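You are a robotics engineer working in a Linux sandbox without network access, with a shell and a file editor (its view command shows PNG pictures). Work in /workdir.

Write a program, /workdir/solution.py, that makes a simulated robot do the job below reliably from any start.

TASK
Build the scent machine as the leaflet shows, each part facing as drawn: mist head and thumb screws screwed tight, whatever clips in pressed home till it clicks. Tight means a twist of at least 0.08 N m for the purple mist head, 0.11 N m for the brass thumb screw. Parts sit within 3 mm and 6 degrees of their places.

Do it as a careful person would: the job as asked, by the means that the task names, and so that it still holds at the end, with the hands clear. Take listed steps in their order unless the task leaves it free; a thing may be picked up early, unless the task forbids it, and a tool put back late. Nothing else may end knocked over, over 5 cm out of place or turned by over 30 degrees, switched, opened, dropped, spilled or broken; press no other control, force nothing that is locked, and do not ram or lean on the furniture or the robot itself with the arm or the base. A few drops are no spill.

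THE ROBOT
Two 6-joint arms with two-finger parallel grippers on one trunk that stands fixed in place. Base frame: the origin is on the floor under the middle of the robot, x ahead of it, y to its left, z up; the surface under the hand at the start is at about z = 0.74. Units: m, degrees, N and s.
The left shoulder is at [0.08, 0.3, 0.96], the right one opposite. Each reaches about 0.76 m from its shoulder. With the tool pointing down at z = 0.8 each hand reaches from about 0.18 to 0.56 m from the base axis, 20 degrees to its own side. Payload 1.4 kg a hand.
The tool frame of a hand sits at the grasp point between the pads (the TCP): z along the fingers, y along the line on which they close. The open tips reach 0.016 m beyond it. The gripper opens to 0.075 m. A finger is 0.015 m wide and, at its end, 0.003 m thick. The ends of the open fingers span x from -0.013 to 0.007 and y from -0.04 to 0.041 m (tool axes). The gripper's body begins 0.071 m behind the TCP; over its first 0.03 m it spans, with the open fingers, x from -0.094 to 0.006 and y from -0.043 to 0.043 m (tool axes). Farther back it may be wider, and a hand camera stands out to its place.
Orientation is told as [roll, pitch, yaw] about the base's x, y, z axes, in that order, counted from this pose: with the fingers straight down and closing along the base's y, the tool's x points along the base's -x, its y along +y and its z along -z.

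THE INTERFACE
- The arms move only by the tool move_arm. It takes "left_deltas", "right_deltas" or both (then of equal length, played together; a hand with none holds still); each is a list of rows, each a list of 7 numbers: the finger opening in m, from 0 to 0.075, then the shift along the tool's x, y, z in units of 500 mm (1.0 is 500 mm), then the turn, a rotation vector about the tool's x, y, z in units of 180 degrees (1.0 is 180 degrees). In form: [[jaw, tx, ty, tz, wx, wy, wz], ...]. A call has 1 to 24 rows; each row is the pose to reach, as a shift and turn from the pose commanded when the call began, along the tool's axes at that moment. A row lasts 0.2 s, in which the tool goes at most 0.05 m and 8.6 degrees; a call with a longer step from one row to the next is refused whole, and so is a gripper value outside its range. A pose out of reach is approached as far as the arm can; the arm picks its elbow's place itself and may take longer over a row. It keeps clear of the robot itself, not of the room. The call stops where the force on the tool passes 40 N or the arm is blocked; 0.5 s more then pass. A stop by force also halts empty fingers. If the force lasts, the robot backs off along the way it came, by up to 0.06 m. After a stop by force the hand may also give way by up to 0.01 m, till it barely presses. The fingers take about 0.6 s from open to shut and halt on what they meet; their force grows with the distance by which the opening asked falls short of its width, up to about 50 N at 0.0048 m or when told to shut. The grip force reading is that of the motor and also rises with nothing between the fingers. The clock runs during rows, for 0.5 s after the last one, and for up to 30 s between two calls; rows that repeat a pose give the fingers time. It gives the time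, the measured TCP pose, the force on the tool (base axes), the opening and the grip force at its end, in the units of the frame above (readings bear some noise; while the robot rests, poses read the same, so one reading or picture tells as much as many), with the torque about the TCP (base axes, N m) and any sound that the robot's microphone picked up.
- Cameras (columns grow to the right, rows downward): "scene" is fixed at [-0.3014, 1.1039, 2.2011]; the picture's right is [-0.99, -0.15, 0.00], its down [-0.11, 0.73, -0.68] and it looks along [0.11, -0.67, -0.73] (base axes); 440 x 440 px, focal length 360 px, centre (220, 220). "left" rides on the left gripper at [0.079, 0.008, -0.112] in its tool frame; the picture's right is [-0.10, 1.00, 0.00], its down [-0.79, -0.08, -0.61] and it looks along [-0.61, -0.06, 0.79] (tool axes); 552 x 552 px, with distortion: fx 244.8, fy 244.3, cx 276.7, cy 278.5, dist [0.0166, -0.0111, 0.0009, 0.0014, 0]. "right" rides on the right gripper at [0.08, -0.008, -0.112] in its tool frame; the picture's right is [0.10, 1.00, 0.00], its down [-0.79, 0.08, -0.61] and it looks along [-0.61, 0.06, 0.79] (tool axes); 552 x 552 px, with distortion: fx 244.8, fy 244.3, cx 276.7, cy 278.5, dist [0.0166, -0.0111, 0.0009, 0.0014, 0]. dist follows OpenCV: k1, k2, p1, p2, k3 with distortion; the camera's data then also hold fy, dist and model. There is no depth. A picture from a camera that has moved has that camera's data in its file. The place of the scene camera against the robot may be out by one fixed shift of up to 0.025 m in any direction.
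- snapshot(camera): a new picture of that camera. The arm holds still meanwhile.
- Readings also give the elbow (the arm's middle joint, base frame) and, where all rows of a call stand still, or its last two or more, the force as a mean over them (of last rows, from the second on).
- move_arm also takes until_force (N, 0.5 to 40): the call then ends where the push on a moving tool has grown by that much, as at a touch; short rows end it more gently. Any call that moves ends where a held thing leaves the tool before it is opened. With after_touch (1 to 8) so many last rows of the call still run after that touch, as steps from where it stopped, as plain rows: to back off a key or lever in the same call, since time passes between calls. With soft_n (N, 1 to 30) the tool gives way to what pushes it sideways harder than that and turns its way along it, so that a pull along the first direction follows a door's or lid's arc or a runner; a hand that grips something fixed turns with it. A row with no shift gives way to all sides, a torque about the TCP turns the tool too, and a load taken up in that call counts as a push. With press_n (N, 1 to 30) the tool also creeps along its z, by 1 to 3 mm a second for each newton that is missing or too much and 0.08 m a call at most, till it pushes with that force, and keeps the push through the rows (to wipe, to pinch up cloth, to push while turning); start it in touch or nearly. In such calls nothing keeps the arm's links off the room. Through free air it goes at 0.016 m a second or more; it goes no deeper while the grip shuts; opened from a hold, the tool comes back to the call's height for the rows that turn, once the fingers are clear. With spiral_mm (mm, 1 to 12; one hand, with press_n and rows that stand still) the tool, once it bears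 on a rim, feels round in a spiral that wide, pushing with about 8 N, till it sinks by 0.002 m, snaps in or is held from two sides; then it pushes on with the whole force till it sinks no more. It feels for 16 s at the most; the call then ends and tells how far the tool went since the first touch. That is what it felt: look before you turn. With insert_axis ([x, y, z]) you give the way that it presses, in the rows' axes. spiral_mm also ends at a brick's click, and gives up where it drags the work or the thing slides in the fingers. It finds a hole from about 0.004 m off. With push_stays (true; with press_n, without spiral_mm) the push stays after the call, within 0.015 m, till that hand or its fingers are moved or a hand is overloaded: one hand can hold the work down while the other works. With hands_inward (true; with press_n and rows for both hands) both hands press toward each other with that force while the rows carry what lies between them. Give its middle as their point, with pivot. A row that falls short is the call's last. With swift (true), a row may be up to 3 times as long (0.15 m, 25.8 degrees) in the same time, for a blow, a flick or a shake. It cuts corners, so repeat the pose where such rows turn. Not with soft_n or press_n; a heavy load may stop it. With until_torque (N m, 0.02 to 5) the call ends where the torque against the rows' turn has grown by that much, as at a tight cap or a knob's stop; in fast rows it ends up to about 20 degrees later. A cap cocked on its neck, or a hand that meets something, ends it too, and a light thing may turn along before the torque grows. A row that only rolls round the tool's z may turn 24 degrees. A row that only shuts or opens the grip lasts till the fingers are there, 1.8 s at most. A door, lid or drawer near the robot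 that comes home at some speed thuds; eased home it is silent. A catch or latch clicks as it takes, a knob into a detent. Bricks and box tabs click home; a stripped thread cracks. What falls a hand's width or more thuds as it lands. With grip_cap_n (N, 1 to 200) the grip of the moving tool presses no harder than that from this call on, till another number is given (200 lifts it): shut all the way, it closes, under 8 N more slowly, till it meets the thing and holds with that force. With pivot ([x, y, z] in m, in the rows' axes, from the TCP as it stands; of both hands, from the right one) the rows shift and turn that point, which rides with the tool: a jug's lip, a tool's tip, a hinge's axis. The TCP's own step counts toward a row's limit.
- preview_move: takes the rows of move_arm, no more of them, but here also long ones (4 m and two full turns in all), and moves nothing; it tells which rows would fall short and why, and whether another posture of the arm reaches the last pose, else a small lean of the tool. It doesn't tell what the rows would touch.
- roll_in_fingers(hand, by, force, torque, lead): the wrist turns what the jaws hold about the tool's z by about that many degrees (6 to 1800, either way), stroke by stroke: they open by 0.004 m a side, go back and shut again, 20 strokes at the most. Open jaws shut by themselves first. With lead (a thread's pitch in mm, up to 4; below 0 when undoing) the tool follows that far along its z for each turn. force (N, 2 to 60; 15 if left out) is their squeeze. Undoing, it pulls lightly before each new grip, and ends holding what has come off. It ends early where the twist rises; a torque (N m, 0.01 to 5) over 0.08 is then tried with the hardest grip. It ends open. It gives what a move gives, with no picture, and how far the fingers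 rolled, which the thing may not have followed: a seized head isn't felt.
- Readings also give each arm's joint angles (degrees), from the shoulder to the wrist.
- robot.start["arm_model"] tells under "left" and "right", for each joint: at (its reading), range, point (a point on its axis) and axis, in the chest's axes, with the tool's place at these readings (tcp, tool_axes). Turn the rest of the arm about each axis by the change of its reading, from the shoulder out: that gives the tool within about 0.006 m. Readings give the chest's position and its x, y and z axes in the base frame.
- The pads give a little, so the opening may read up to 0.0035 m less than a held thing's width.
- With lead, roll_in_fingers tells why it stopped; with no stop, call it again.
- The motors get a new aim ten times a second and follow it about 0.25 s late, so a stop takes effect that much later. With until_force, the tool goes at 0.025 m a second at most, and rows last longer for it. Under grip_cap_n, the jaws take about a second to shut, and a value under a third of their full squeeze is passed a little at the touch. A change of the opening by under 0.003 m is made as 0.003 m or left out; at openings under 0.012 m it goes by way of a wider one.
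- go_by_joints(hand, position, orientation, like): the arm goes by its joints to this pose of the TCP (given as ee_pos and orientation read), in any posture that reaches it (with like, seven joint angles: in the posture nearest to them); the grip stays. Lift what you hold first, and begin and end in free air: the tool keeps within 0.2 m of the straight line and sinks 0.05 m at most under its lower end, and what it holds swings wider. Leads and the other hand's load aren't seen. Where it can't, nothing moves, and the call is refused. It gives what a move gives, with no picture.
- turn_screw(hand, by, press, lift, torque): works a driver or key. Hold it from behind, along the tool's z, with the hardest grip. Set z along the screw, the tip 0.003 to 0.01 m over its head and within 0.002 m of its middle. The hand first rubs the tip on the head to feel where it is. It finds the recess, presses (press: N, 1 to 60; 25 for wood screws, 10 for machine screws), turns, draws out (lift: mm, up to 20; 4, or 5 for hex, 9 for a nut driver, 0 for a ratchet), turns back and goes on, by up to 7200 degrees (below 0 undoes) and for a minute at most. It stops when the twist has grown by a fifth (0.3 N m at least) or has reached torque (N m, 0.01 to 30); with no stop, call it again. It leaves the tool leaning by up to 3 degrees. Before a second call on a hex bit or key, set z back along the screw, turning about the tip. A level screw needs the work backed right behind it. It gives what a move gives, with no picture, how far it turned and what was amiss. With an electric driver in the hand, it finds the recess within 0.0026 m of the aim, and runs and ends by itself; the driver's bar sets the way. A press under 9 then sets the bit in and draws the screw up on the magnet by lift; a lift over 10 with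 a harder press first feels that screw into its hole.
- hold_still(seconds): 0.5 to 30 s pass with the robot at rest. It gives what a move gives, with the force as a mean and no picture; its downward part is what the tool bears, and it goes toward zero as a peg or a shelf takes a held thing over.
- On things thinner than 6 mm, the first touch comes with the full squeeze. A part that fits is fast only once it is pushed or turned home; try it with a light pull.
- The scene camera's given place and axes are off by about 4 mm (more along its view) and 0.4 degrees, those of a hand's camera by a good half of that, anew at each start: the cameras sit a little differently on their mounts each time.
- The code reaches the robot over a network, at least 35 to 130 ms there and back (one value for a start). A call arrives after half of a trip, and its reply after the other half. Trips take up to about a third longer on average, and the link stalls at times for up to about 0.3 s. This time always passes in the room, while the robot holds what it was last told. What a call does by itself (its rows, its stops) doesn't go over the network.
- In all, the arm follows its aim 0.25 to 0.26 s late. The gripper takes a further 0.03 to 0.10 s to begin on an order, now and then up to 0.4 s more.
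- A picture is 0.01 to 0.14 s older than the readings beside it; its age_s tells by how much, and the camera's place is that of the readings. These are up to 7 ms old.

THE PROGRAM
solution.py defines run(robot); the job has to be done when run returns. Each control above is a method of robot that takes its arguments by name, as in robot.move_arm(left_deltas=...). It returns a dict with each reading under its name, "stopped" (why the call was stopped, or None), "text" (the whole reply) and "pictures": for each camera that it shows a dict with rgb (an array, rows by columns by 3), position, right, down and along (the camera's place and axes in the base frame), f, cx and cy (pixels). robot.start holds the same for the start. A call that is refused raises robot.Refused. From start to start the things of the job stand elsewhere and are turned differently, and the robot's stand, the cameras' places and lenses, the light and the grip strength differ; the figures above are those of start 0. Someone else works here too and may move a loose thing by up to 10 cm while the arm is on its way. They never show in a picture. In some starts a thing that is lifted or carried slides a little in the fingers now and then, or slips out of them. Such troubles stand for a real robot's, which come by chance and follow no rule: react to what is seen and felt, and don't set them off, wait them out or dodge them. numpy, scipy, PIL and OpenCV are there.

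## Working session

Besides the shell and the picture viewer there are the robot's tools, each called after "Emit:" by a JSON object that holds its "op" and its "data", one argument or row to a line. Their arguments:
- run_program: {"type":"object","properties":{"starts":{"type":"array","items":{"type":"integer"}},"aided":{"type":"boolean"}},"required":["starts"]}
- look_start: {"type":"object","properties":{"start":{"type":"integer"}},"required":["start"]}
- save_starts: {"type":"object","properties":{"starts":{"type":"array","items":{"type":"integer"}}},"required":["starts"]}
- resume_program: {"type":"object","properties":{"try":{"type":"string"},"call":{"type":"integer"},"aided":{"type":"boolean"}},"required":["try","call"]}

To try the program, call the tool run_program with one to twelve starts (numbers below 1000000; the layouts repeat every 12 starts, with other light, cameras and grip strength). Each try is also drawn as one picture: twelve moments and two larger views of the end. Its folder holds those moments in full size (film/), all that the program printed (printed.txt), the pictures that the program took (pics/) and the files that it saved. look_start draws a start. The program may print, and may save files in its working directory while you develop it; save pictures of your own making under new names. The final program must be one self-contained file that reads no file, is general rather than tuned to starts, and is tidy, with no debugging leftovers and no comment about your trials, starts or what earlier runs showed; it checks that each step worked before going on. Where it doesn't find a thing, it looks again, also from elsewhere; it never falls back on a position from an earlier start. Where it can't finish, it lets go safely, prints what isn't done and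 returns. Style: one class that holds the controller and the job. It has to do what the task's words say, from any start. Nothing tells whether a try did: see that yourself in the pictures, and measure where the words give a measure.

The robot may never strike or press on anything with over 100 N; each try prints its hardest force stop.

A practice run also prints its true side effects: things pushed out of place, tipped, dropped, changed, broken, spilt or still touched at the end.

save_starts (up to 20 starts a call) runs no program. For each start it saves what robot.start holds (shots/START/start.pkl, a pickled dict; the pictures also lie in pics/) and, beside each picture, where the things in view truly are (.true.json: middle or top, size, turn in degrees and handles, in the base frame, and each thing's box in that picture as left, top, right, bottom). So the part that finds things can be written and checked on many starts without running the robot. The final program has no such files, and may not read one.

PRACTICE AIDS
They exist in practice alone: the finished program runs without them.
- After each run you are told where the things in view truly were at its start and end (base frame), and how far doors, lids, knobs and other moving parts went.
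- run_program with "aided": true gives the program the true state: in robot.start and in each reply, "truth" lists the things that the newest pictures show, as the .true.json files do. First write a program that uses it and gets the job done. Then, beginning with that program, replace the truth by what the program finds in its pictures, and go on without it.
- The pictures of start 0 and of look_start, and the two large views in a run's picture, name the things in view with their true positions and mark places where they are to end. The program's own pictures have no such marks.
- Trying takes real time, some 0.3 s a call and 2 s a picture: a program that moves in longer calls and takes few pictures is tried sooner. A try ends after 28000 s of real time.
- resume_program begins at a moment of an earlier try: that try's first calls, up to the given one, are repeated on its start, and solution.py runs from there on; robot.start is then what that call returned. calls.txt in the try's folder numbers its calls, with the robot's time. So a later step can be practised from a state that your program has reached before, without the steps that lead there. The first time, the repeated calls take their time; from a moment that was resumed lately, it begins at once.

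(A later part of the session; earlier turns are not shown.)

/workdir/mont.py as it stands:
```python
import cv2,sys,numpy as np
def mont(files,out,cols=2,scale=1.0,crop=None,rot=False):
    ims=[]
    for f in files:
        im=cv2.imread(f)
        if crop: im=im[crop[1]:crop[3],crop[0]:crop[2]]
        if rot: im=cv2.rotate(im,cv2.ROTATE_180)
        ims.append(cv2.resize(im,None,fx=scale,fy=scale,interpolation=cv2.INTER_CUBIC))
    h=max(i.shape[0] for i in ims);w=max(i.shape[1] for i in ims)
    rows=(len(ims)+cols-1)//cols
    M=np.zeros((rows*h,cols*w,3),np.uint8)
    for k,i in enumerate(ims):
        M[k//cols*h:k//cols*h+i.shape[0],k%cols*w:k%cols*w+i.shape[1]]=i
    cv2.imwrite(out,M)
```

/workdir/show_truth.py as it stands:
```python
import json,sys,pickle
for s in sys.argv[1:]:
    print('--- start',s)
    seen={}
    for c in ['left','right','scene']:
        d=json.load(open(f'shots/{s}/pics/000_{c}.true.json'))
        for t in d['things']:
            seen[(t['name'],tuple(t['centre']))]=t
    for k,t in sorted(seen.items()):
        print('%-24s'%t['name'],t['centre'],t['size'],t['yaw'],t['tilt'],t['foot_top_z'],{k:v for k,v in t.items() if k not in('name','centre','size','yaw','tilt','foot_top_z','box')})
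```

View /workdir/pics/m.png

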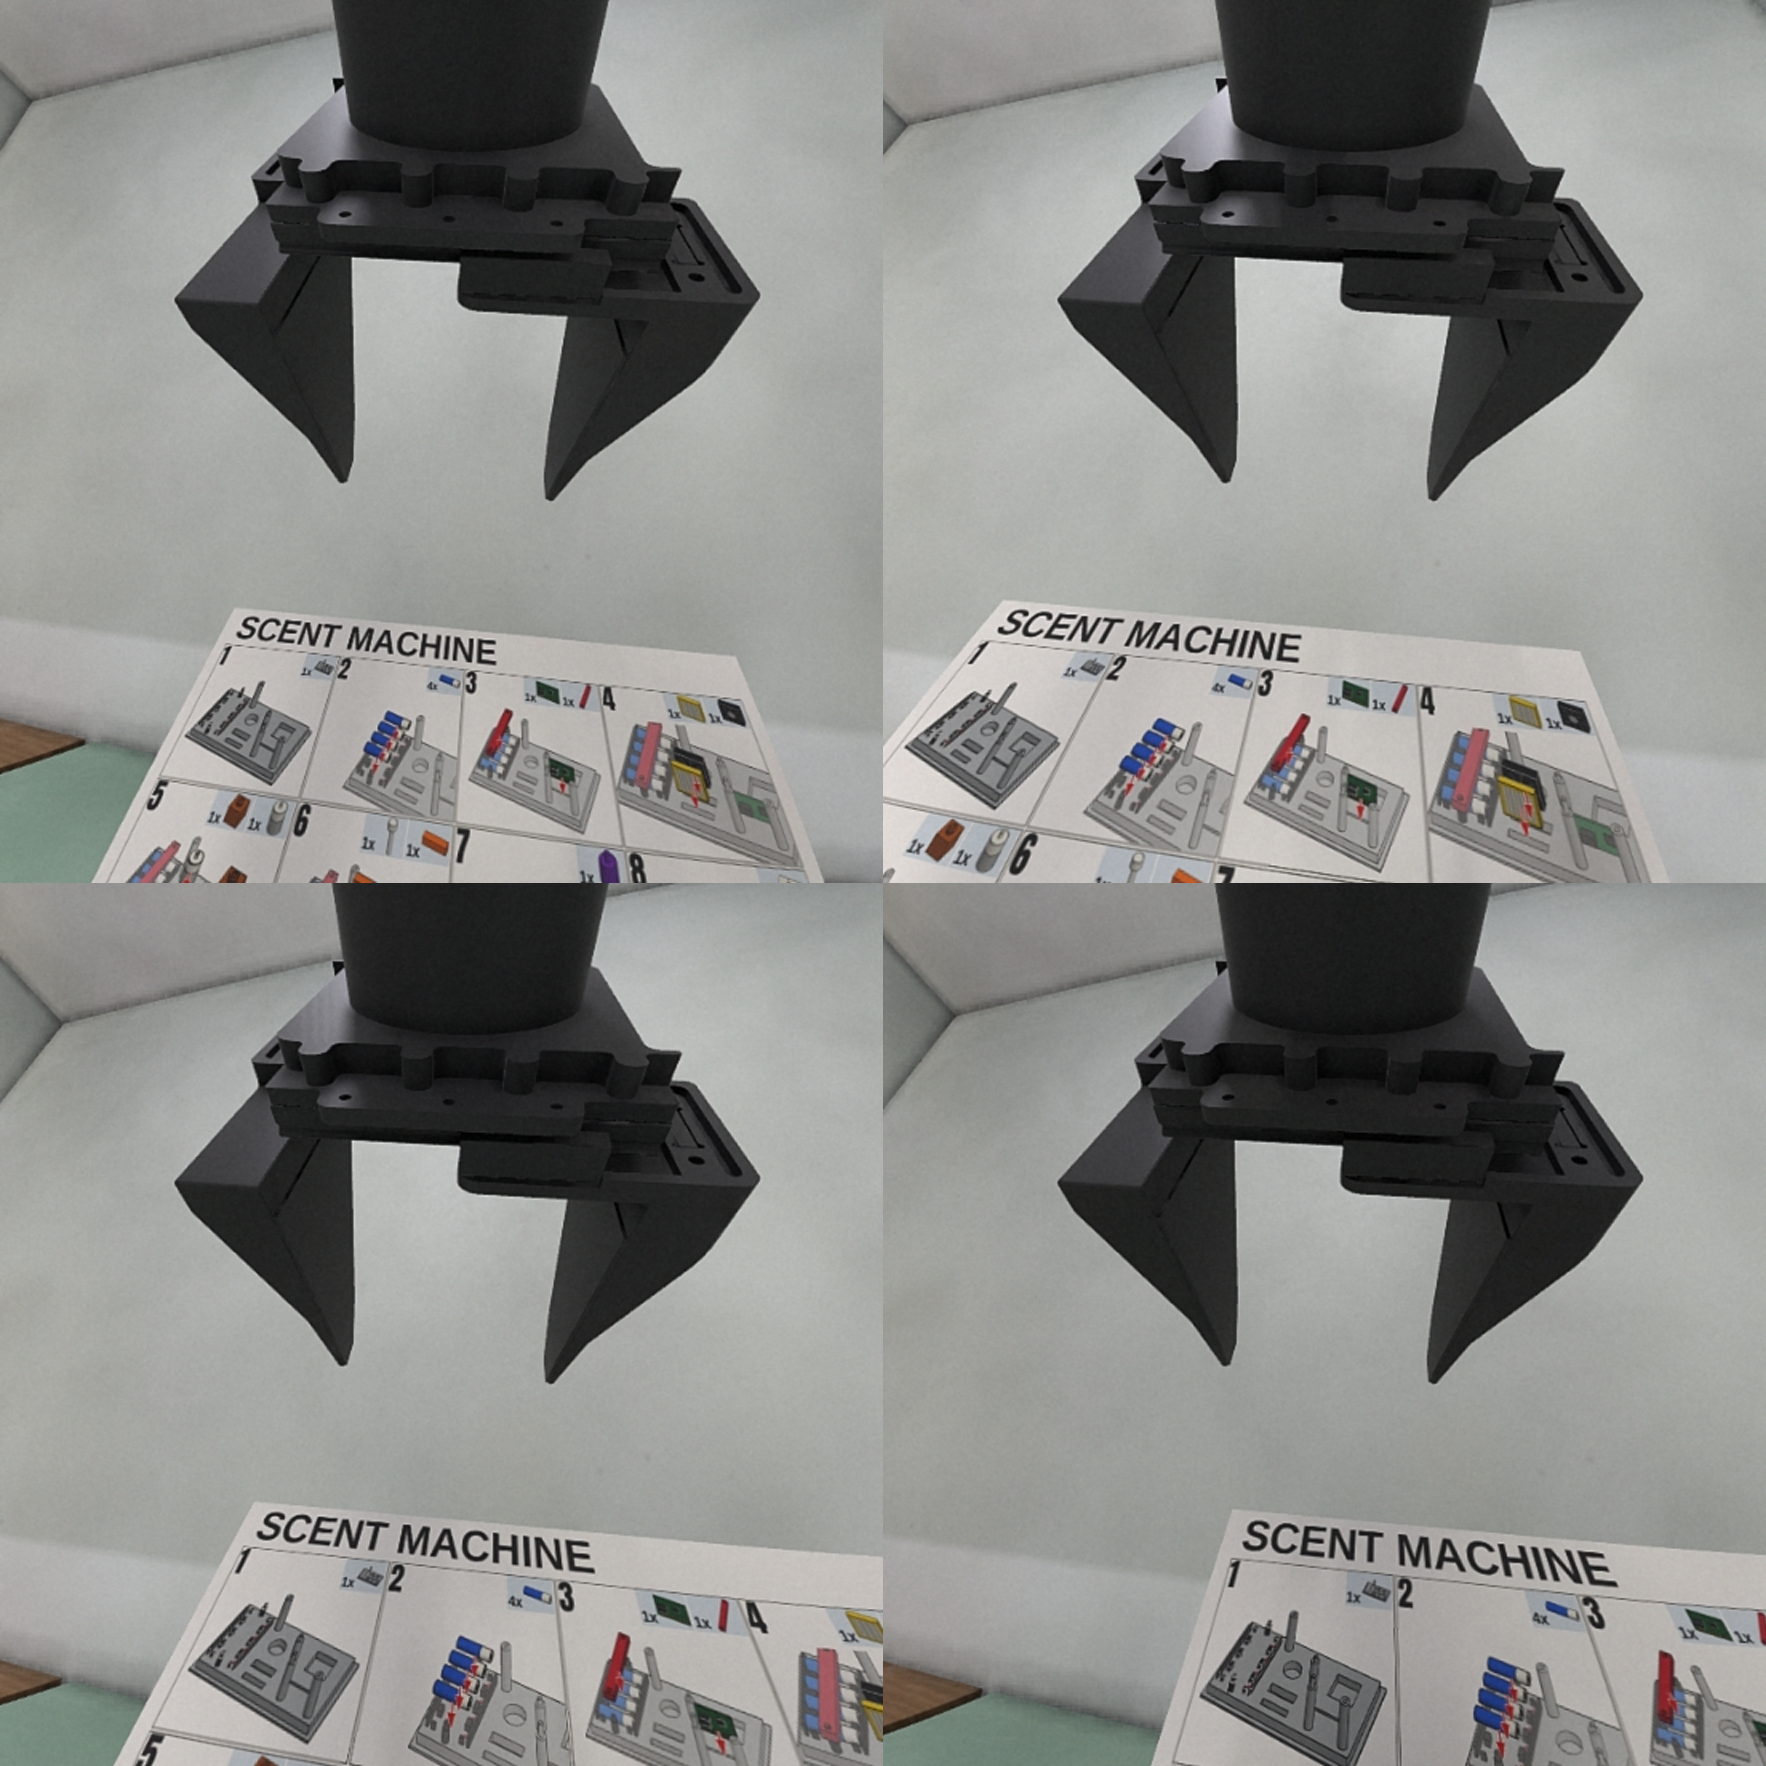

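```bash
cd /workdir; cat > kin0.py <<'EOF'
import pickle,numpy as np
from scipy.spatial.transform import Rotation as Rot
np.set_printoptions(precision=4,suppress=True,linewidth=150)
def poe(m,q):
    T=np.eye(4);pts=[];axs=[]
    for i in range(7):
        a=np.array(m['axis'][i]);p=np.array(m['point'][i])
        pts.append(T[:3,:3]@p+T[:3,3]);axs.append(T[:3,:3]@a)
        if not a.any(): continue
        R=Rot.from_rotvec(a/np.linalg.norm(a)*np.radians(q[i]-m['at'][i])).as_matrix()
        E=np.eye(4);E[:3,:3]=R;E[:3,3]=p-R@p
        T=T@E
    return np.array(pts),np.array(axs),T[:3,:3]@m['tcp']+T[:3,3],T[:3,:3]@np.array(m['tool_axes']).T
for s in (0,1,5):
  d=pickle.load(open(f'shots/{s}/start.pkl','rb'))
  for h in ('left','right'):
    pts,axs,t,R=poe(d['arm_model'][h],[0,0,0,90,90,90,0])
    print(s,h,t,R.ravel()); 
    if s==0: print(np.c_[pts,axs])
d=pickle.load(open(f'shots/0/start.pkl','rb'))
for q,p in [([8.9, 31.0, 0.0, 77.6, -2.9, 89.4, -0.2],[0.6789, -0.2018, 1.0577]),([28.2, 47.1, 0.0, 50.5, 8.0, 107.0, 4.5],[0.6787, -0.0197, 1.0613])]:
    print(poe(d['arm_model']['right'],q)[2]+[0,0,.96]-p)
for s in range(12):
  d=pickle.load(open(f'shots/{s}/start.pkl','rb'))
  print(d['chest position'],[ (np.round([d['pictures'][h][k] for k in('f','fy','cx','cy')],1),d['pictures'][h]['rgb'].shape[:2]) for h in('left','right')], d['pictures']['left']['dist'])
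  for h in ('left','right'):
    R=Rot.from_euler('xyz',d[h+'_orientation'],degrees=True).as_matrix()@np.diag([-1,1,-1]);c=d['pictures'][h]
    if s<4: print('   ',R.T@(np.array(c['position'])-d[h+'_ee_pos']),R.T@c['along'],R.T@c['right'])
EOF
python3 kin0.py
```

```text
0 left [0.281  0.2999 0.0837] [-1.     -0.      0.     -0.      1.     -0.      0.     -0.0001 -1.    ]
[[ 0.06    0.3    -0.0409  0.      0.     -1.    ]
 [ 0.08    0.2999 -0.      0.0001  1.      0.    ]
 [ 0.08    0.2999 -0.      0.      0.      0.    ]
 [ 0.08    0.3     0.264   0.0001  1.     -0.    ]
 [ 0.3249  0.2999  0.324   0.0001  1.     -0.    ]
 [ 0.3645  0.3     0.25    1.     -0.0001 -0.    ]
 [ 0.3249  0.3     0.2147 -0.      0.      1.    ]]
0 right [ 0.281  -0.3     0.0837] [-1.      0.0002 -0.      0.0002  1.      0.0001  0.0001  0.0001 -1.    ]
[[ 0.06   -0.3    -0.0409  0.      0.      1.    ]
 [ 0.08   -0.3    -0.      0.0001  1.      0.    ]
 [ 0.08   -0.3    -0.      0.      0.      0.    ]
 [ 0.08   -0.2999  0.264   0.0001  1.      0.    ]
 [ 0.325  -0.3     0.324   0.0001  1.     -0.    ]
 [ 0.3645 -0.3     0.25   -1.      0.0001  0.    ]
 [ 0.325  -0.3     0.2147 -0.      0.0001 -1.    ]]
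1 left [0.2811 0.2999 0.0837] [-1.      0.0001 -0.0001  0.0002  1.     -0.      0.0001 -0.     -1.    ]
1 right [ 0.2809 -0.3     0.0837] [-1.     -0.0001 -0.0002 -0.0001  1.      0.      0.0001  0.0001 -1.    ]
5 left [0.281  0.3    0.0837] [-1.     -0.0001  0.0002 -0.      1.     -0.0001 -0.0002 -0.0001 -1.    ]
5 right [ 0.2811 -0.3     0.0837] [-1.     -0.     -0.0001 -0.      1.     -0.0001  0.0001 -0.0001 -1.    ]
[ 0.      0.0003 -0.0001]
[0.0001 0.     0.0003]
[0.0001, 0.0, 0.9601] [(array([244.8, 244.3, 276.7, 278.5]), (552, 552)), (array([244.8, 244.3, 276.7, 278.5]), (552, 552))] [ 0.0166 -0.0111  0.0009  0.0014  0.    ]
    [ 0.0787  0.0072 -0.1122] [-0.6093 -0.0588  0.7907] [-0.0974  0.9952 -0.0011]
    [ 0.08   -0.0079 -0.1111] [-0.6095  0.0608  0.7904] [ 0.0987  0.9951 -0.0005]
[0.0, 0.0001, 0.9599] [(array([244.8, 244.3, 276.7, 278.5]), (552, 552)), (array([244.8, 244.3, 276.7, 278.5]), (552, 552))] [ 0.0166 -0.0111  0.0009  0.0014  0.    ]
    [ 0.079   0.008  -0.1122] [-0.6086 -0.0585  0.7912] [-0.0977  0.9952 -0.0016]
    [ 0.0795 -0.0079 -0.1114] [-0.6085  0.0599  0.7913] [ 0.0975  0.9952 -0.0004]
[-0.0001, 0.0, 0.96] [(array([244.8, 244.3, 276.7, 278.5]), (552, 552)), (array([244.8, 244.3, 276.7, 278.5]), (552, 552))] [ 0.0166 -0.0111  0.0009  0.0014  0.    ]
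    [ 0.0796  0.0072 -0.1122] [-0.6085 -0.0602  0.7912] [-0.0984  0.9952 -0.0001]
    [ 0.0794 -0.007  -0.111 ] [-0.6094  0.0587  0.7907] [0.0973 0.9953 0.001 ]
[0.0001, -0.0, 0.9601] [(array([244.8, 244.3, 276.7, 278.5]), (552, 552)), (array([244.8, 244.3, 276.7, 278.5]), (552, 552))] [ 0.0166 -0.0111  0.0009  0.0014  0.    ]
    [ 0.0789  0.0079 -0.1121] [-0.6099 -0.0616  0.7901] [-0.0981  0.9952  0.0019]
    [ 0.0797 -0.0079 -0.1111] [-0.6104  0.0583  0.79  ] [0.0967 0.9954 0.0013]
[0.0002, -0.0, 0.9601] [(array([244.8, 244.3, 276.7, 278.5]), (552, 552)), (array([244.8, 244.3, 276.7, 278.5]), (552, 552))] [ 0.0166 -0.0111  0.0009  0.0014  0.    ]
[-0.0, -0.0, 0.9599] [(array([244.8, 244.3, 276.7, 278.5]), (552, 552)), (array([244.8, 244.3, 276.7, 278.5]), (552, 552))] [ 0.0166 -0.0111  0.0009  0.0014  0.    ]
[-0.0001, 0.0001, 0.96] [(array([244.8, 244.3, 276.7, 278.5]), (552, 552)), (array([244.8, 244.3, 276.7, 278.5]), (552, 552))] [ 0.0166 -0.0111  0.0009  0.0014  0.    ]
[-0.0002, 0.0, 0.9602] [(array([244.8, 244.3, 276.7, 278.5]), (552, 552)), (array([244.8, 244.3, 276.7, 278.5]), (552, 552))] [ 0.0166 -0.0111  0.0009  0.0014  0.    ]
[0.0001, 0.0001, 0.96] [(array([244.8, 244.3, 276.7, 278.5]), (552, 552)), (array([244.8, 244.3, 276.7, 278.5]), (552, 552))] [ 0.0166 -0.0111  0.0009  0.0014  0.    ]
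[-0.0001, -0.0001, 0.9601] [(array([244.8, 244.3, 276.7, 278.5]), (552, 552)), (array([244.8, 244.3, 276.7, 278.5]), (552, 552))] [ 0.0166 -0.0111  0.0009  0.0014  0.    ]
[0.0001, 0.0002, 0.96] [(array([244.8, 244.3, 276.7, 278.5]), (552, 552)), (array([244.8, 244.3, 276.7, 278.5]), (552, 552))] [ 0.0166 -0.0111  0.0009  0.0014  0.    ]
[-0.0002, -0.0001, 0.9601] [(array([244.8, 244.3, 276.7, 278.5]), (552, 552)), (array([244.8, 244.3, 276.7, 278.5]), (552, 552))] [ 0.0166 -0.0111  0.0009  0.0014  0.    ]
```

```bash
mkdir -p /workdir/dev; cd /workdir; mv mont.py show_truth.py kin0.py dev/; cat > dev/base.py <<'EOF'
import numpy as np, cv2, time, pickle
from scipy.spatial.transform import Rotation as Rot
np.set_printoptions(precision=4,suppress=True,linewidth=170)
DOWN=np.diag([-1.,1,-1])
SIDE={'left':1.0,'right':-1.0}
QLO=np.radians([-148,-88,2,-88,2,-118.]);QHI=np.radians([173,118,175,88,178,118.])
def pose(R=None,p=None):
    T=np.eye(4)
    if R is not None:T[:3,:3]=R
    if p is not None:T[:3,3]=p
    return T
def inv(T):
    return pose(T[:3,:3].T,-T[:3,:3].T@T[:3,3])
def rv(v): return cv2.Rodrigues(np.asarray(v,float))[0]
def logR(R): return Rot.from_matrix(R).as_rotvec()
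def rx(d): return rv([np.radians(d),0,0])
def ry(d): return rv([0,np.radians(d),0])
def rz(d): return rv([0,0,np.radians(d)])
def ori2R(o): return Rot.from_euler('xyz',o,degrees=True).as_matrix()@DOWN
def R2ori(R): return Rot.from_matrix(R@DOWN.T).as_euler('xyz',degrees=True)
def chain(hand,q):
    s=SIDE[hand]
    R=rv([0,0,-s*q[0]]);p=np.array([0.06,0.3*s,0.96]);P=[p];A=[np.array([0,0,-s])]
    p=p+R@[0.02,0,0];P.append(p);A.append(R[:,1])
    R=R@rv([0,q[1],0]);p=p+R@[0,0,0.264];P.append(p);A.append(R[:,1])
    R=R@rv([0,q[2]-np.pi/2,0]);p=p+R@[0.245,0,0.06];P.append(p);A.append(R[:,1])
    R=R@rv([0,q[3]-np.pi/2,0]);p=p+R@[0,0,-0.074];P.append(p);A.append(s*R[:,0])
    R=R@rv([s*(q[4]-np.pi/2),0,0]);P.append(p);A.append(s*R[:,2])
    R=R@rv([0,0,s*q[5]])@DOWN
    return pose(R,p+R@[0.044,0,0.1663]),np.array(P),np.array(A)
def fk(hand,q): return chain(hand,q)[0]
def ik(hand,T):
    """T (...,4,4) -> q (...,6), margin (deg; <0 unreachable)"""
    s=SIDE[hand];R=T[...,:3,:3]
    W=T[...,:3,3]-R@np.array([0.044,0,0.1663])-[0.06,0.3*s,0.96]
    a=np.arctan2(W[...,1],W[...,0]);c,n=np.cos(a),np.sin(a)
    def loc(v): return v[...,0]*c+v[...,1]*n,-v[...,0]*n+v[...,1]*c,v[...,2]
    zf,zl,zu=loc(R[...,2]);
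    roll=np.arcsin(np.clip(zl,-1,1));pit=np.arctan2(-zf,-zu)
    xf,xl,xu=loc(-R[...,0]);cp,sp=np.cos(pit),np.sin(pit)
    x1=xf*cp-xu*sp;z1=xf*sp+xu*cp;y2=xl*np.cos(roll)+z1*np.sin(roll)
    q6=s*np.arctan2(y2,x1)
    r=np.hypot(W[...,0],W[...,1])-0.02+0.074*sp;h=W[...,2]+0.074*cp
    L1,L2=0.264,np.hypot(0.245,0.06);d=np.hypot(r,h)
    ce=(d*d-L1*L1-L2*L2)/(2*L1*L2);e=np.arccos(np.clip(ce,-1,1))
    q2=np.arctan2(r,h)-np.arctan2(L2*np.sin(e),L1+L2*np.cos(e))
    q3=e+np.arctan2(0.06,0.245)
    q4=pit+np.pi-q2-q3
    q=np.stack([-s*a,q2,q3,q4,np.pi/2+s*roll,q6],-1)
    m=np.degrees(np.minimum(q-QLO,QHI-q).min(-1))
    return q,np.minimum(m,(L1+L2-d)*1000)
class Bot:
    def __init__(s,robot):
        s.robot=robot;s.r=robot.start;s.jaw={h:robot.start[h+'_gripper_width'] for h in SIDE};s.jaw={h:min(v,0.075) for h,v in s.jaw.items()}
        s.shots=[];s.truth=robot.start.get('truth')
    def T(s,h): return pose(ori2R(s.r[h+'_orientation']),s.r[h+'_ee_pos'])
    def q(s,h): return np.radians(np.delete(s.r[h+'_joint angles'],2))
    def rows(s,h,Ts,T0=None):
        T0=s.T(h) if T0 is None else T0
        return [[float(s.jaw[h]),*map(float,(inv(T0)@T)[:3,3]/0.5),*map(float,logR((inv(T0)@T)[:3,:3])/np.pi)] for T in Ts]
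    def play(s,h,Ts,**kw):
        T0=s.T(h)
        for i in range(0,len(Ts),24):
            s.r=s.robot.move_arm(**{h+'_deltas':s.rows(h,Ts[i:i+24],T0)},**kw)
            if s.r['stopped']: print('STOP',s.r['stopped']);return False
            T0=Ts[i:i+24][-1]
        return True
    def line(s,h,T,step=0.04,ang=7.5,**kw):
        T0=s.T(h);w=logR(T0[:3,:3].T@T[:3,:3]);d=T[:3,3]-T0[:3,3]
        n=int(max(np.linalg.norm(d)/step,np.degrees(np.linalg.norm(w))/ang))+1
        return s.play(h,[pose(T0[:3,:3]@rv(w*k/n),T0[:3,3]+d*k/n) for k in range(1,n+1)],**kw)
    def joints(s,h,T,step=0.04,ang=7.5,**kw):
        q0=ik(h,s.T(h))[0];q1=ik(h,T)[0];n=1
        while True:
            Ts=[fk(h,q0+(q1-q0)*k/n) for k in range(n+1)]
            if all(np.linalg.norm(a[:3,3]-b[:3,3])<step and np.degrees(np.linalg.norm(logR(a[:3,:3].T@b[:3,:3])))<ang for a,b in zip(Ts,Ts[1:])):break
            n+=1
        return s.play(h,Ts[1:],**kw)
    def grip(s,h,w,**kw):
        s.jaw[h]=w;s.r=s.robot.move_arm(**{h+'_deltas':[[w,0,0,0,0,0,0]]},**kw)
    def snap(s,h,tag=''):
        r=s.robot.snapshot(camera=h);p=dict(r['pictures'][h]);p.update(hand=h,tag=tag,truth=r.get('truth'))
        if h in SIDE:p.update(T=s.T(h),q=s.q(h),w=s.r[h+'_gripper_width'],force=s.r[h+'_force'])
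        s.shots.append(p);return p
    def save(s): pickle.dump(s.shots,open('shots.pkl','wb'))
if __name__=='__main__':
    for h in SIDE:
        q=np.random.uniform(QLO*0.3+[0,0,.5,0,.5,0],QHI*.6);print(q,ik(h,fk(h,q)))
    print(fk('right',np.radians([28.2,47.1,50.5,8.0,107.0,4.5])),ori2R([-0.5,-75.1,11.1]))
    print(fk('left',np.radians([-12.4, 6.6, 96.9, 76.7, 90.5, -12.3])),ori2R([0.4,0.3,0.1]))
EOF
python3 dev/base.py
cat > solution.py <<'EOF'
import sys; sys.path.insert(0,'/workdir/dev')
from base import *
def run(robot):
    b=Bot(robot);T0=time.time()
    ch=[t for t in b.truth if 'chassis' in t['name']][0]['centre']
    h='right'
    b.joints(h,pose(ori2R([0,-45,20]),[0.55,-0.2,1.0]))
    p=b.snap(h)
    L=[t for t in p['truth'] if 'leaflet' in t['name']][0];print(L)
    C=np.array(L['centre']); a=np.radians(L['yaw']+90)
    ey=np.array([-np.sin(a),np.cos(a),0]); f=np.array([np.cos(a),np.sin(a),0])
    t=np.radians(30)
    up=f*np.sin(t)+np.array([0,0,np.cos(t)]); n=np.cross(up,ey)
    if n[0]>0:n=-n
    for v,us in ((0.075,(0.12,0.04,-0.04,-0.12)),(-0.005,(-0.12,-0.04,0.04,0.12)),(-0.085,(0.12,0.04,-0.04,-0.12))):
      for u in us:
        P=C+ey*u+up*v
        best=None
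        for D in np.arange(0.16,0.3,0.005):
          for pit in (45,55,65,75):
            for yaw in (0,10,20,30,40):
              R=ori2R([0,-pit,yaw])
              d=R@ry(-12)@[0,0,1.]
              T=pose(R,P-d*D-R@[0.08,-0.008,-0.112])
              if ik(h,T)[1]>6 and (T[:3,3]-C)@n>0.045 and (P-d*D)[2]>0.89:
                  sc=D/abs(d@n)**.5
                  if best is None or sc<best[0]:best=(sc,T)
        b.joints(h,best[1]);b.snap(h);print(best[0],time.time()-T0)
    b.save()
EOF
```

```text
[-0.1321  1.0309  0.6705 -0.2396  1.4139  0.0999] (array([-0.1321,  1.0309,  0.6705, -0.2396,  1.4139,  0.0999]), np.float64(11.899518670371867))
[0.0408 0.6867 1.4953 0.6033 1.1018 0.0963] (array([0.0408, 0.6867, 1.4953, 0.6033, 1.1018, 0.0963]), np.float64(53.43612114730401))
[[-0.2523 -0.1845  0.9499  0.6788]
 [-0.0501  0.9828  0.1776 -0.0196]
 [-0.9664 -0.0028 -0.2572  1.0616]
 [ 0.      0.      0.      1.    ]] [[-0.2523 -0.1842  0.9499]
 [-0.0495  0.9829  0.1775]
 [-0.9664 -0.0022 -0.2571]]
[[-1.     -0.0017 -0.0053  0.3104]
 [-0.0018  1.      0.0078  0.3661]
 [ 0.0053  0.0078 -1.      0.9833]
 [ 0.      0.      0.      1.    ]] [[-1.     -0.0017 -0.0052]
 [-0.0017  1.      0.007 ]
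 [ 0.0052  0.007  -1.    ]]
```

Emit:
{"op": "run_program", "data": {
  "starts": [0],
  "aided": true
}}

```text
start 0: the program ran to its end; ended at 20 s after 26 calls; force stops 0; side effects: none; picture: runs/005_start0/film.png
truly, at the start (base frame, m): scent machine chassis middle [0.51, -0.123, 0.784], turned 97.0 degrees; black fan middle [0.524, -0.287, 0.76], turned 25.0 degrees; yellow air filter middle [0.412, -0.449, 0.768], turned -90.0 degrees; air pump middle [0.628, -0.402, 0.771], turned -40.0 degrees; square oil bottle middle [0.567, -0.437, 0.769], turned 28.0 degrees; white suction tube middle [0.493, -0.483, 0.763], turned -118.0 degrees; white cover middle [0.572, 0.185, 0.794], turned -90.0 degrees; blue cell middle [0.343, 0.3, 0.747], turned -69.0 degrees; blue cell middle [0.42, 0.18, 0.753], turned 40.0 degrees; blue cell middle [0.448, 0.268, 0.756], turned -90.0 degrees; blue cell middle [0.428, 0.103, 0.753], turned 107.0 degrees; red cell strap middle [0.467, 0.13, 0.751], turned 0.0 degrees; green circuit card middle [0.361, -0.555, 0.746], turned -77.0 degrees; orange air bridge middle [0.46, -0.416, 0.753], turned 100.0 degrees; purple mist head middle [0.592, -0.338, 0.761], turned -168.0 degrees; brass thumb screw middle [0.344, -0.45, 0.752], turned 67.0 degrees
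truly, at the end (base frame, m): scent machine chassis middle [0.51, -0.123, 0.784], turned 97.0 degrees; black fan middle [0.524, -0.287, 0.76], turned 25.0 degrees; air pump middle [0.628, -0.402, 0.771], turned -40.0 degrees; square oil bottle middle [0.567, -0.437, 0.769], turned 28.0 degrees; white cover middle [0.572, 0.185, 0.794], turned -90.0 degrees; blue cell middle [0.343, 0.3, 0.747], turned -69.0 degrees; blue cell middle [0.42, 0.18, 0.753], turned 40.0 degrees; blue cell middle [0.448, 0.268, 0.756], turned -90.0 degrees; blue cell middle [0.428, 0.103, 0.753], turned 107.0 degrees; red cell strap middle [0.467, 0.13, 0.751], turned 0.0 degrees; green circuit card middle [0.361, -0.555, 0.746], turned -77.0 degrees; purple mist head middle [0.592, -0.338, 0.761], turned -168.0 degrees; silver nozzle middle [0.405, 0.333, 0.749], turned 165.0 degrees; black timer wheel middle [0.34, 0.176, 0.747], turned 90.0 degrees; scent machine leaflet middle [0.793, -0.136, 0.873], turned -84.0 degrees; machine fittings board middle [0.512, -0.45, 0.763], turned -90.0 degrees
{'name': 'scent machine leaflet', 'centre': [0.793, -0.136, 0.873], 'size': [0.42, 0.193, 0.265], 'yaw': -84.0, 'tilt': 0, 'foot_top_z': [0.74, 1.005]}
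0.22575202042181175 1.9264397621154785
0.20682746165930826 2.6343905925750732
0.19622092516395911 3.339007616043091
0.19622092516395911 4.003674507141113
0.17402755243245993 4.695816278457642
0.17402755243245993 5.461152791976929
0.18652705307341594 6.144532680511475
0.2072522811926844 6.8839638233184814
0.23611184056126336 7.603705883026123
0.23611184056126336 8.361807107925415
0.23036192026300706 9.068430185317993
0.23036192026300706 9.793649673461914
```

```bash
cd /workdir; D=$(ls -d runs/* | tail -1); cat $D/printed.txt | cut -c1-200; cd dev; python3 -c "
from mont import *
import glob
mont(sorted(glob.glob('../$D/pics/*right.png'))[2:],'../pics/m.png',4,0.6,rot=True,crop=(0,0,552,400))
"
```

```text
{'name': 'scent machine leaflet', 'centre': [0.793, -0.136, 0.873], 'size': [0.42, 0.193, 0.265], 'yaw': -84.0, 'tilt': 0, 'foot_top_z': [0.74, 1.005]}
0.22575202042181175 1.9264397621154785
0.20682746165930826 2.6343905925750732
0.19622092516395911 3.339007616043091
0.19622092516395911 4.003674507141113
0.17402755243245993 4.695816278457642
0.17402755243245993 5.461152791976929
0.18652705307341594 6.144532680511475
0.2072522811926844 6.8839638233184814
0.23611184056126336 7.603705883026123
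0.23611184056126336 8.361807107925415
0.23036192026300706 9.068430185317993
0.23036192026300706 9.793649673461914
```

```bash
cd /workdir/dev; cat > leaf.py <<'EOF'
from base import *
import sys
S=pickle.load(open(sys.argv[1]+'/shots.pkl','rb'))
L=[t for t in S[0]['truth'] if 'leaflet' in t['name']][0]
C=np.array(L['centre']); a=np.radians(L['yaw']+90)
ey=np.array([-np.sin(a),np.cos(a),0]); f=np.array([np.cos(a),np.sin(a),0])
t=np.radians(28);up=f*np.sin(t)+np.array([0,0,np.cos(t)])
def proj(p,X):
    Rc=np.array([p['right'],p['down'],p['along']]);K=np.array([[p['f'],0,p['cx']],[0,p['fy'],p['cy']],[0,0,1]])
    return cv2.projectPoints(((X-p['position'])@Rc.T).reshape(-1,3),np.zeros(3),np.zeros(3),K,np.array(p['dist']))[0].reshape(X.shape[:-1]+(2,))
out=[];k=1
for v,us in ((0.075,(0.12,0.04,-0.04,-0.12)),(-0.005,(-0.12,-0.04,0.04,0.12)),(-0.085,(0.12,0.04,-0.04,-0.12))):
    row={}
    for u in us:
        uu,vv=np.meshgrid(u*1.25+np.linspace(0.07,-0.07,480),v+np.linspace(0.06,-0.07,446))
        m=proj(S[k],C+uu[...,None]*ey+vv[...,None]*up).astype('f4')
        row[-u]=cv2.remap(S[k]['rgb'][...,::-1].copy(),m[...,0],m[...,1],cv2.INTER_CUBIC);k+=1
    out.append(np.hstack([row[x] for x in sorted(row)]))
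cv2.imwrite(sys.argv[2],np.vstack(out))
EOF
python3 leaf.py ../runs/005_start0 ../pics/m.png
```

```text
(no output)
```

View /workdir/pics/m.png

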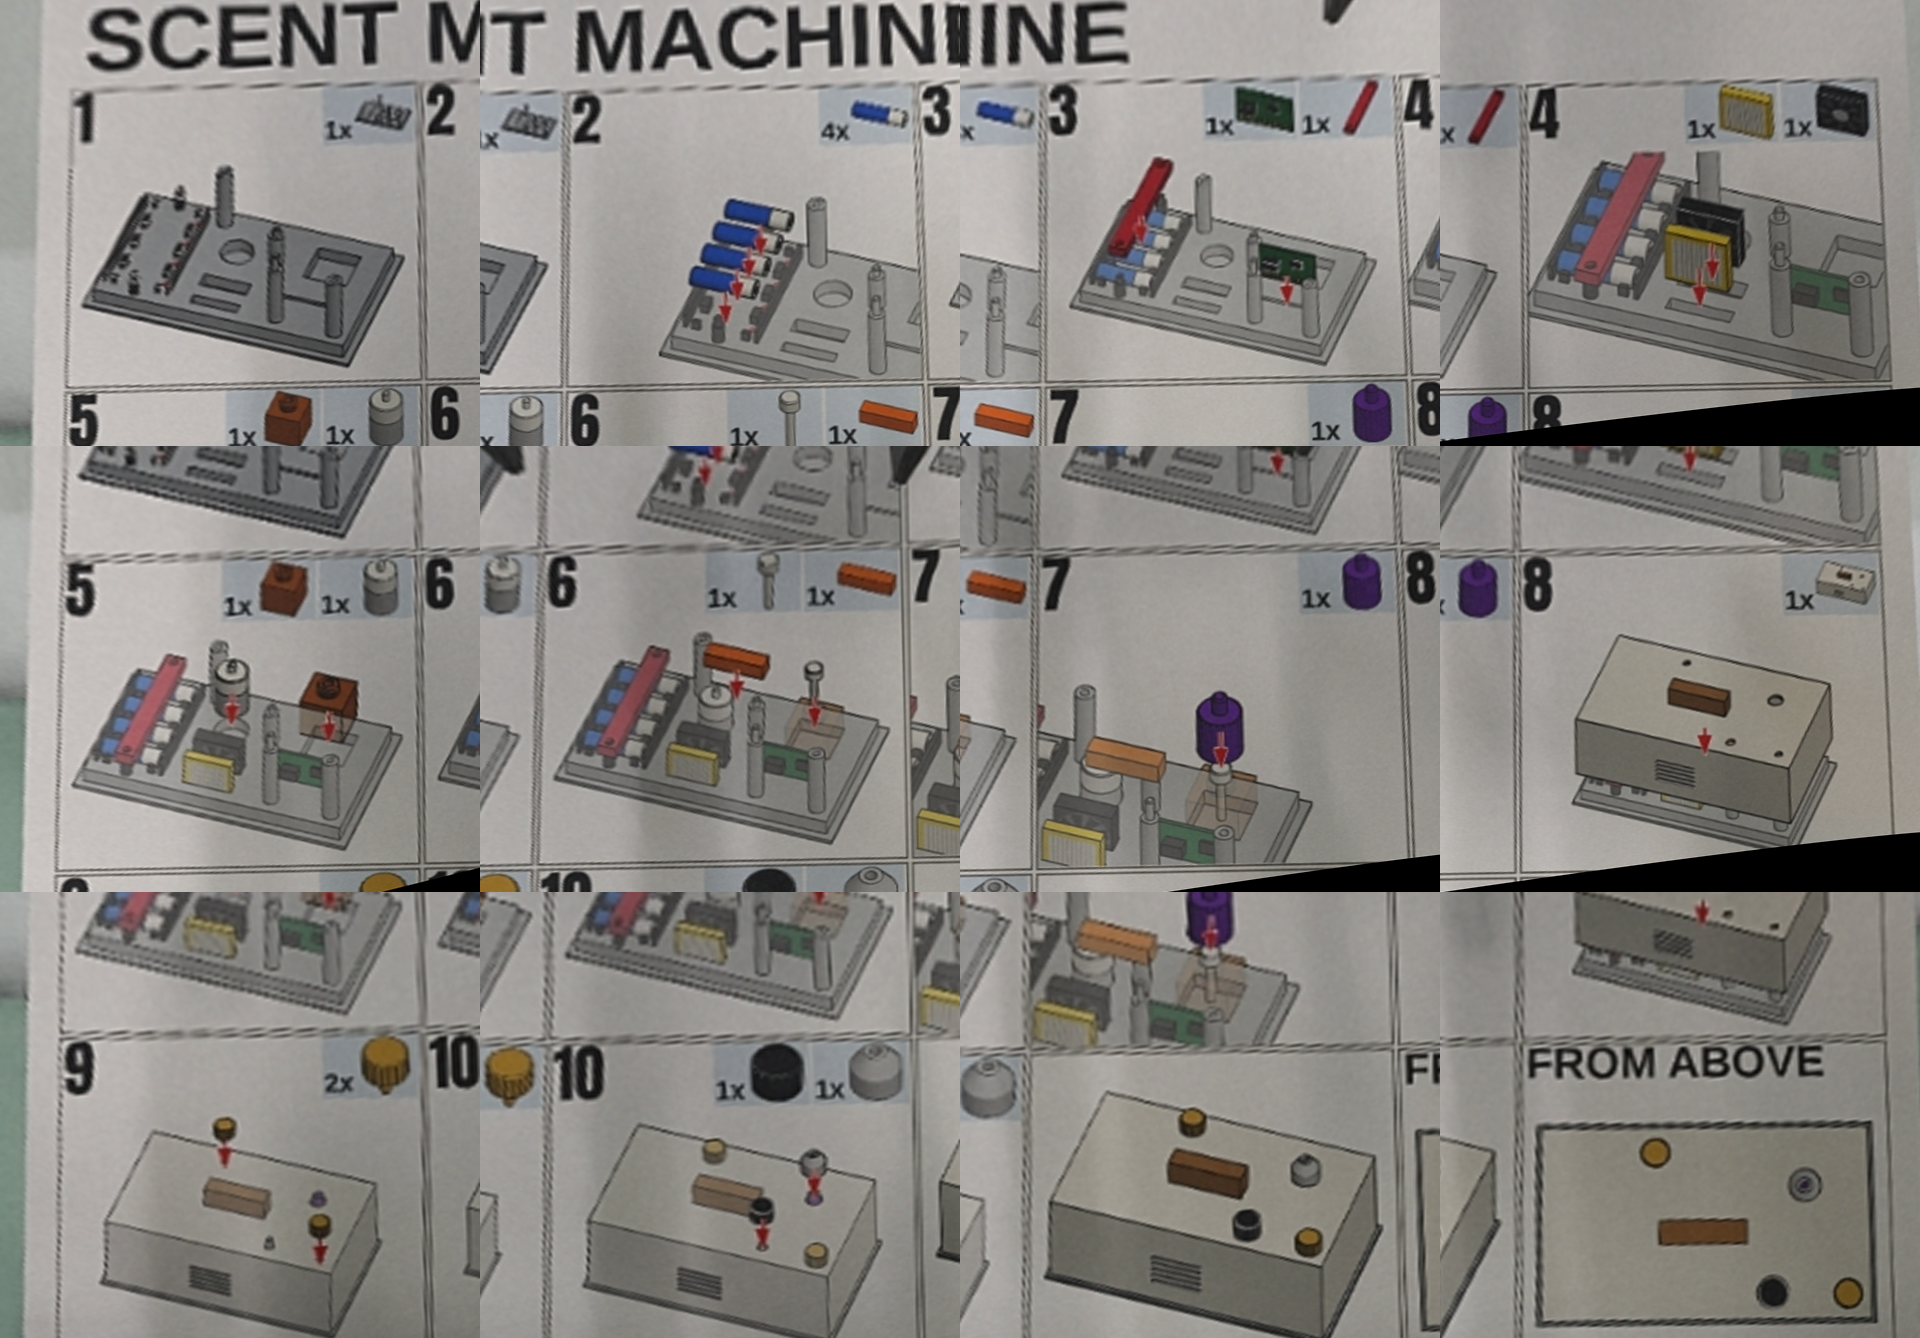

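```bash
cd /workdir; cat >> dev/base.py <<'EOF'
CAM={'left':np.array([0.079,0.008,-0.112]),'right':np.array([0.08,-0.008,-0.111])}
def views(h,P,az,el,D,off=-8,minz=0.80,spins=(0,20,-20,45,-45,70,-70,90,-90,120,-120,150,-150,180)):
    """camera at distance D from P, at azimuth az (deg, direction from P to camera), elevation el"""
    d=-rz(az)@ry(-el)@[1.,0,0];best=None
    for sp in spins:
        R=rz(az+180)@ry(-(90-el))@DOWN@rz(sp)@ry(-off)
        T=pose(R,P-d*D-R@CAM[h]);m=ik(h,T)[1]
        low=min((T@[x,y,z,1])[2] for x,y,z in[(0,.04,.016),(0,-.04,.016),(-.094,.05,-.07),(-.094,-.05,-.07),(.1,0,-.11)])
        if m>5 and low>minz: return T
def proj(p,X):
    X=np.asarray(X,float)
    Rc=np.array([p['right'],p['down'],p['along']]);K=np.array([[p['f'],0,p['cx']],[0,p['fy'],p['cy']],[0,0,1]])
    return cv2.projectPoints(((X-p['position'])@Rc.T).reshape(-1,3),np.zeros(3),np.zeros(3),K,np.array(p['dist']))[0].reshape(X.shape[:-1]+(2,))
def zoom(p,P,half,n=400):
    P=np.asarray(P,float);d=P-p['position'];d/=np.linalg.norm(d);r=np.cross(d,[0,0,1.]);r/=np.linalg.norm(r);u=np.cross(r,d)
    a,b=np.meshgrid(np.linspace(-half,half,n),np.linspace(half,-half,n))
    m=proj(p,P+a[...,None]*r+b[...,None]*u).astype('f4')
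    return cv2.remap(p['rgb'][...,::-1].copy(),m[...,0],m[...,1],cv2.INTER_CUBIC)
def tile(ims,cols):
    ims=list(ims)
    while len(ims)%cols: ims.append(np.zeros_like(ims[0]))
    return np.vstack([np.hstack(ims[i:i+cols]) for i in range(0,len(ims),cols)])
EOF
cat > solution.py <<'EOF'
import sys; sys.path.insert(0,'/workdir/dev')
from base import *
def run(robot):
    b=Bot(robot);T0=time.time()
    ch=[t for t in b.truth if 'chassis' in t['name']][0]
    C=np.array(ch['centre']);C[2]=0.755;Rc=rz(ch['yaw'])
    for h in ('right','left'):
      home=b.T(h)
      for off in ([0,0,0],[0.07,0,0],[-0.075,0,0]):
        P=C+Rc@off
        for az,el,D in [(180,85,0.23),(180,65,0.22),(230,60,0.22),(130,60,0.22),(180,45,0.22),(260,55,0.22),(100,55,0.22)]:
            T=views(h,P,az,el,D,minz=0.845)
            if T is None or np.hypot(*(T[:2,3]-[0.6,0.2]))<0.13 and T[2,3]<0.88: continue
            b.joints(h,T);p=b.snap(h,(az,el,D,P));print(h,off,az,el)
      b.joints(h,home)
    b.save()
EOF
```

```text
(no output)
```

Emit:
{"op": "run_program", "data": {
  "starts": [0,8],
  "aided": true
}}

```text
start 0: the program ran to its end; ended at 80 s after 48 calls; force stops 0; side effects: none; picture: runs/006_start0/film.png
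truly, at the start (base frame, m): scent machine chassis middle [0.51, -0.123, 0.784], turned 97.0 degrees; black fan middle [0.524, -0.287, 0.76], turned 25.0 degrees; yellow air filter middle [0.412, -0.449, 0.768], turned -90.0 degrees; air pump middle [0.628, -0.402, 0.771], turned -40.0 degrees; square oil bottle middle [0.567, -0.437, 0.769], turned 28.0 degrees; white suction tube middle [0.493, -0.483, 0.763], turned -118.0 degrees; white cover middle [0.572, 0.185, 0.794], turned -90.0 degrees; blue cell middle [0.343, 0.3, 0.747], turned -69.0 degrees; blue cell middle [0.42, 0.18, 0.753], turned 40.0 degrees; blue cell middle [0.448, 0.268, 0.756], turned -90.0 degrees; blue cell middle [0.428, 0.103, 0.753], turned 107.0 degrees; red cell strap middle [0.467, 0.13, 0.751], turned 0.0 degrees; green circuit card middle [0.361, -0.555, 0.746], turned -77.0 degrees; orange air bridge middle [0.46, -0.416, 0.753], turned 100.0 degrees; purple mist head middle [0.592, -0.338, 0.761], turned -168.0 degrees; brass thumb screw middle [0.344, -0.45, 0.752], turned 67.0 degrees
truly, at the end (base frame, m): scent machine chassis middle [0.51, -0.123, 0.784], turned 97.0 degrees; black fan middle [0.524, -0.287, 0.76], turned 25.0 degrees; yellow air filter middle [0.412, -0.449, 0.768], turned -90.0 degrees; air pump middle [0.628, -0.402, 0.771], turned -40.0 degrees; square oil bottle middle [0.567, -0.437, 0.769], turned 28.0 degrees; white suction tube middle [0.493, -0.483, 0.763], turned -118.0 degrees; white cover middle [0.572, 0.185, 0.794], turned -90.0 degrees; blue cell middle [0.343, 0.3, 0.747], turned -69.0 degrees; blue cell middle [0.42, 0.18, 0.753], turned 40.0 degrees; blue cell middle [0.448, 0.268, 0.756], turned -90.0 degrees; blue cell middle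 [0.428, 0.103, 0.753], turned 107.0 degrees; red cell strap middle [0.467, 0.13, 0.751], turned 0.0 degrees; green circuit card middle [0.361, -0.555, 0.746], turned -77.0 degrees; orange air bridge middle [0.46, -0.416, 0.753], turned 100.0 degrees; purple mist head middle [0.592, -0.338, 0.761], turned -168.0 degrees; brass thumb screw middle [0.344, -0.45, 0.752], turned 67.0 degrees
right [0, 0, 0] 180 85
right [0, 0, 0] 180 65
right [0, 0, 0] 230 60
right [0, 0, 0] 130 60
right [0, 0, 0] 180 45
right [0, 0, 0] 260 55
right [0.07, 0, 0] 180 85
right [0.07, 0, 0] 180 65
right [0.07, 0, 0] 230 60
right [0.07, 0, 0] 130 60
right [0.07, 0, 0] 180 45
right [0.07, 0, 0] 260 55
right [-0.075, 0, 0] 180 85
right [-0.075, 0, 0] 180 65
right [-0.075, 0, 0] 230 60
right [-0.075, 0, 0] 130 60
right [-0.075, 0, 0] 180 45
right [-0.075, 0, 0] 260 55
right [-0.075, 0, 0] 100 55
left [0, 0, 0] 180 45
left [0.07, 0, 0] 130 60
left [0.07, 0, 0] 180 45
left [0.07, 0, 0] 100 55

start 8: the program ran to its end; ended at 79 s after 46 calls; force stops 0; side effects: none; picture: runs/006_start8/film.png
truly, at the start (base frame, m): scent machine chassis middle [0.506, 0.051, 0.784], turned -93.0 degrees; black fan middle [0.401, -0.284, 0.76], turned 106.0 degrees; yellow air filter middle [0.471, -0.297, 0.768], turned -90.0 degrees; air pump middle [0.53, -0.134, 0.765], turned -171.0 degrees; square oil bottle middle [0.61, -0.298, 0.769], turned 176.0 degrees; white suction tube middle [0.464, -0.255, 0.769], turned 48.0 degrees; white cover middle [0.622, 0.349, 0.794], turned -89.0 degrees; blue cell middle [0.393, 0.465, 0.747], turned -81.0 degrees; blue cell middle [0.467, 0.429, 0.756], turned -89.0 degrees; blue cell middle [0.386, 0.295, 0.747], turned 133.0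 degrees; blue cell middle [0.546, 0.496, 0.747], turned 0.0 degrees; red cell strap middle [0.518, 0.292, 0.751], turned 1.0 degrees; green circuit card middle [0.448, -0.121, 0.744], turned -113.0 degrees; orange air bridge middle [0.617, -0.184, 0.753], turned -9.0 degrees; purple mist head middle [0.686, -0.133, 0.755], turned -12.0 degrees; silver nozzle middle [0.477, 0.377, 0.755], turned -105.0 degrees
truly, at the end (base frame, m): scent machine chassis middle [0.506, 0.051, 0.784], turned -93.0 degrees; black fan middle [0.401, -0.284, 0.76], turned 106.0 degrees; yellow air filter middle [0.471, -0.297, 0.768], turned -90.0 degrees; air pump middle [0.53, -0.134, 0.765], turned -171.0 degrees; square oil bottle middle [0.61, -0.298, 0.769], turned 176.0 degrees; white suction tube middle [0.464, -0.255, 0.769], turned 48.0 degrees; white cover middle [0.622, 0.349, 0.794], turned -89.0 degrees; blue cell middle [0.393, 0.465, 0.747], turned -81.0 degrees; blue cell middle [0.467, 0.429, 0.756], turned -89.0 degrees; blue cell middle [0.546, 0.496, 0.747], turned 0.0 degrees; red cell strap middle [0.518, 0.292, 0.751], turned 1.0 degrees; green circuit card middle [0.448, -0.121, 0.744], turned -113.0 degrees; orange air bridge middle [0.617, -0.184, 0.753], turned -9.0 degrees; purple mist head middle [0.686, -0.133, 0.755], turned -12.0 degrees; machine fittings board middle [0.571, -0.297, 0.763], turned -90.0 degrees; machine parts board middle [0.553, 0.348, 0.745], turned -89.0 degrees
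right [0, 0, 0] 230 60
right [0, 0, 0] 180 45
right [0, 0, 0] 260 55
right [0.07, 0, 0] 180 85
right [0.07, 0, 0] 180 65
right [0.07, 0, 0] 230 60
right [0.07, 0, 0] 130 60
right [0.07, 0, 0] 180 45
right [0.07, 0, 0] 260 55
right [-0.075, 0, 0] 180 45
left [0, 0, 0] 180 65
left [0, 0, 0] 230 60
left [0, 0, 0] 130 60
left [0, 0, 0] 180 45
left [0, 0, 0] 100 55
left [0.07, 0, 0] 180 85
left [0.07, 0, 0] 180 65
left [0.07, 0, 0] 230 60
left [0.07, 0, 0] 130 60
left [0.07, 0, 0] 180 45
left [0.07, 0, 0] 100 55
left [-0.075, 0, 0] 180 45
```

```bash
cd /workdir/dev; python3 -c "
from base import *
A=pickle.load(open('../runs/006_start0/shots.pkl','rb'));B=pickle.load(open('../runs/006_start8/shots.pkl','rb'))
ims=[zoom(p,p['tag'][3],0.12,600) for p in (A[0],A[1],A[12],A[7],B[15],B[16])]
cv2.imwrite('../pics/m.png',tile(ims,3))
"
```

```text
(no output)
```

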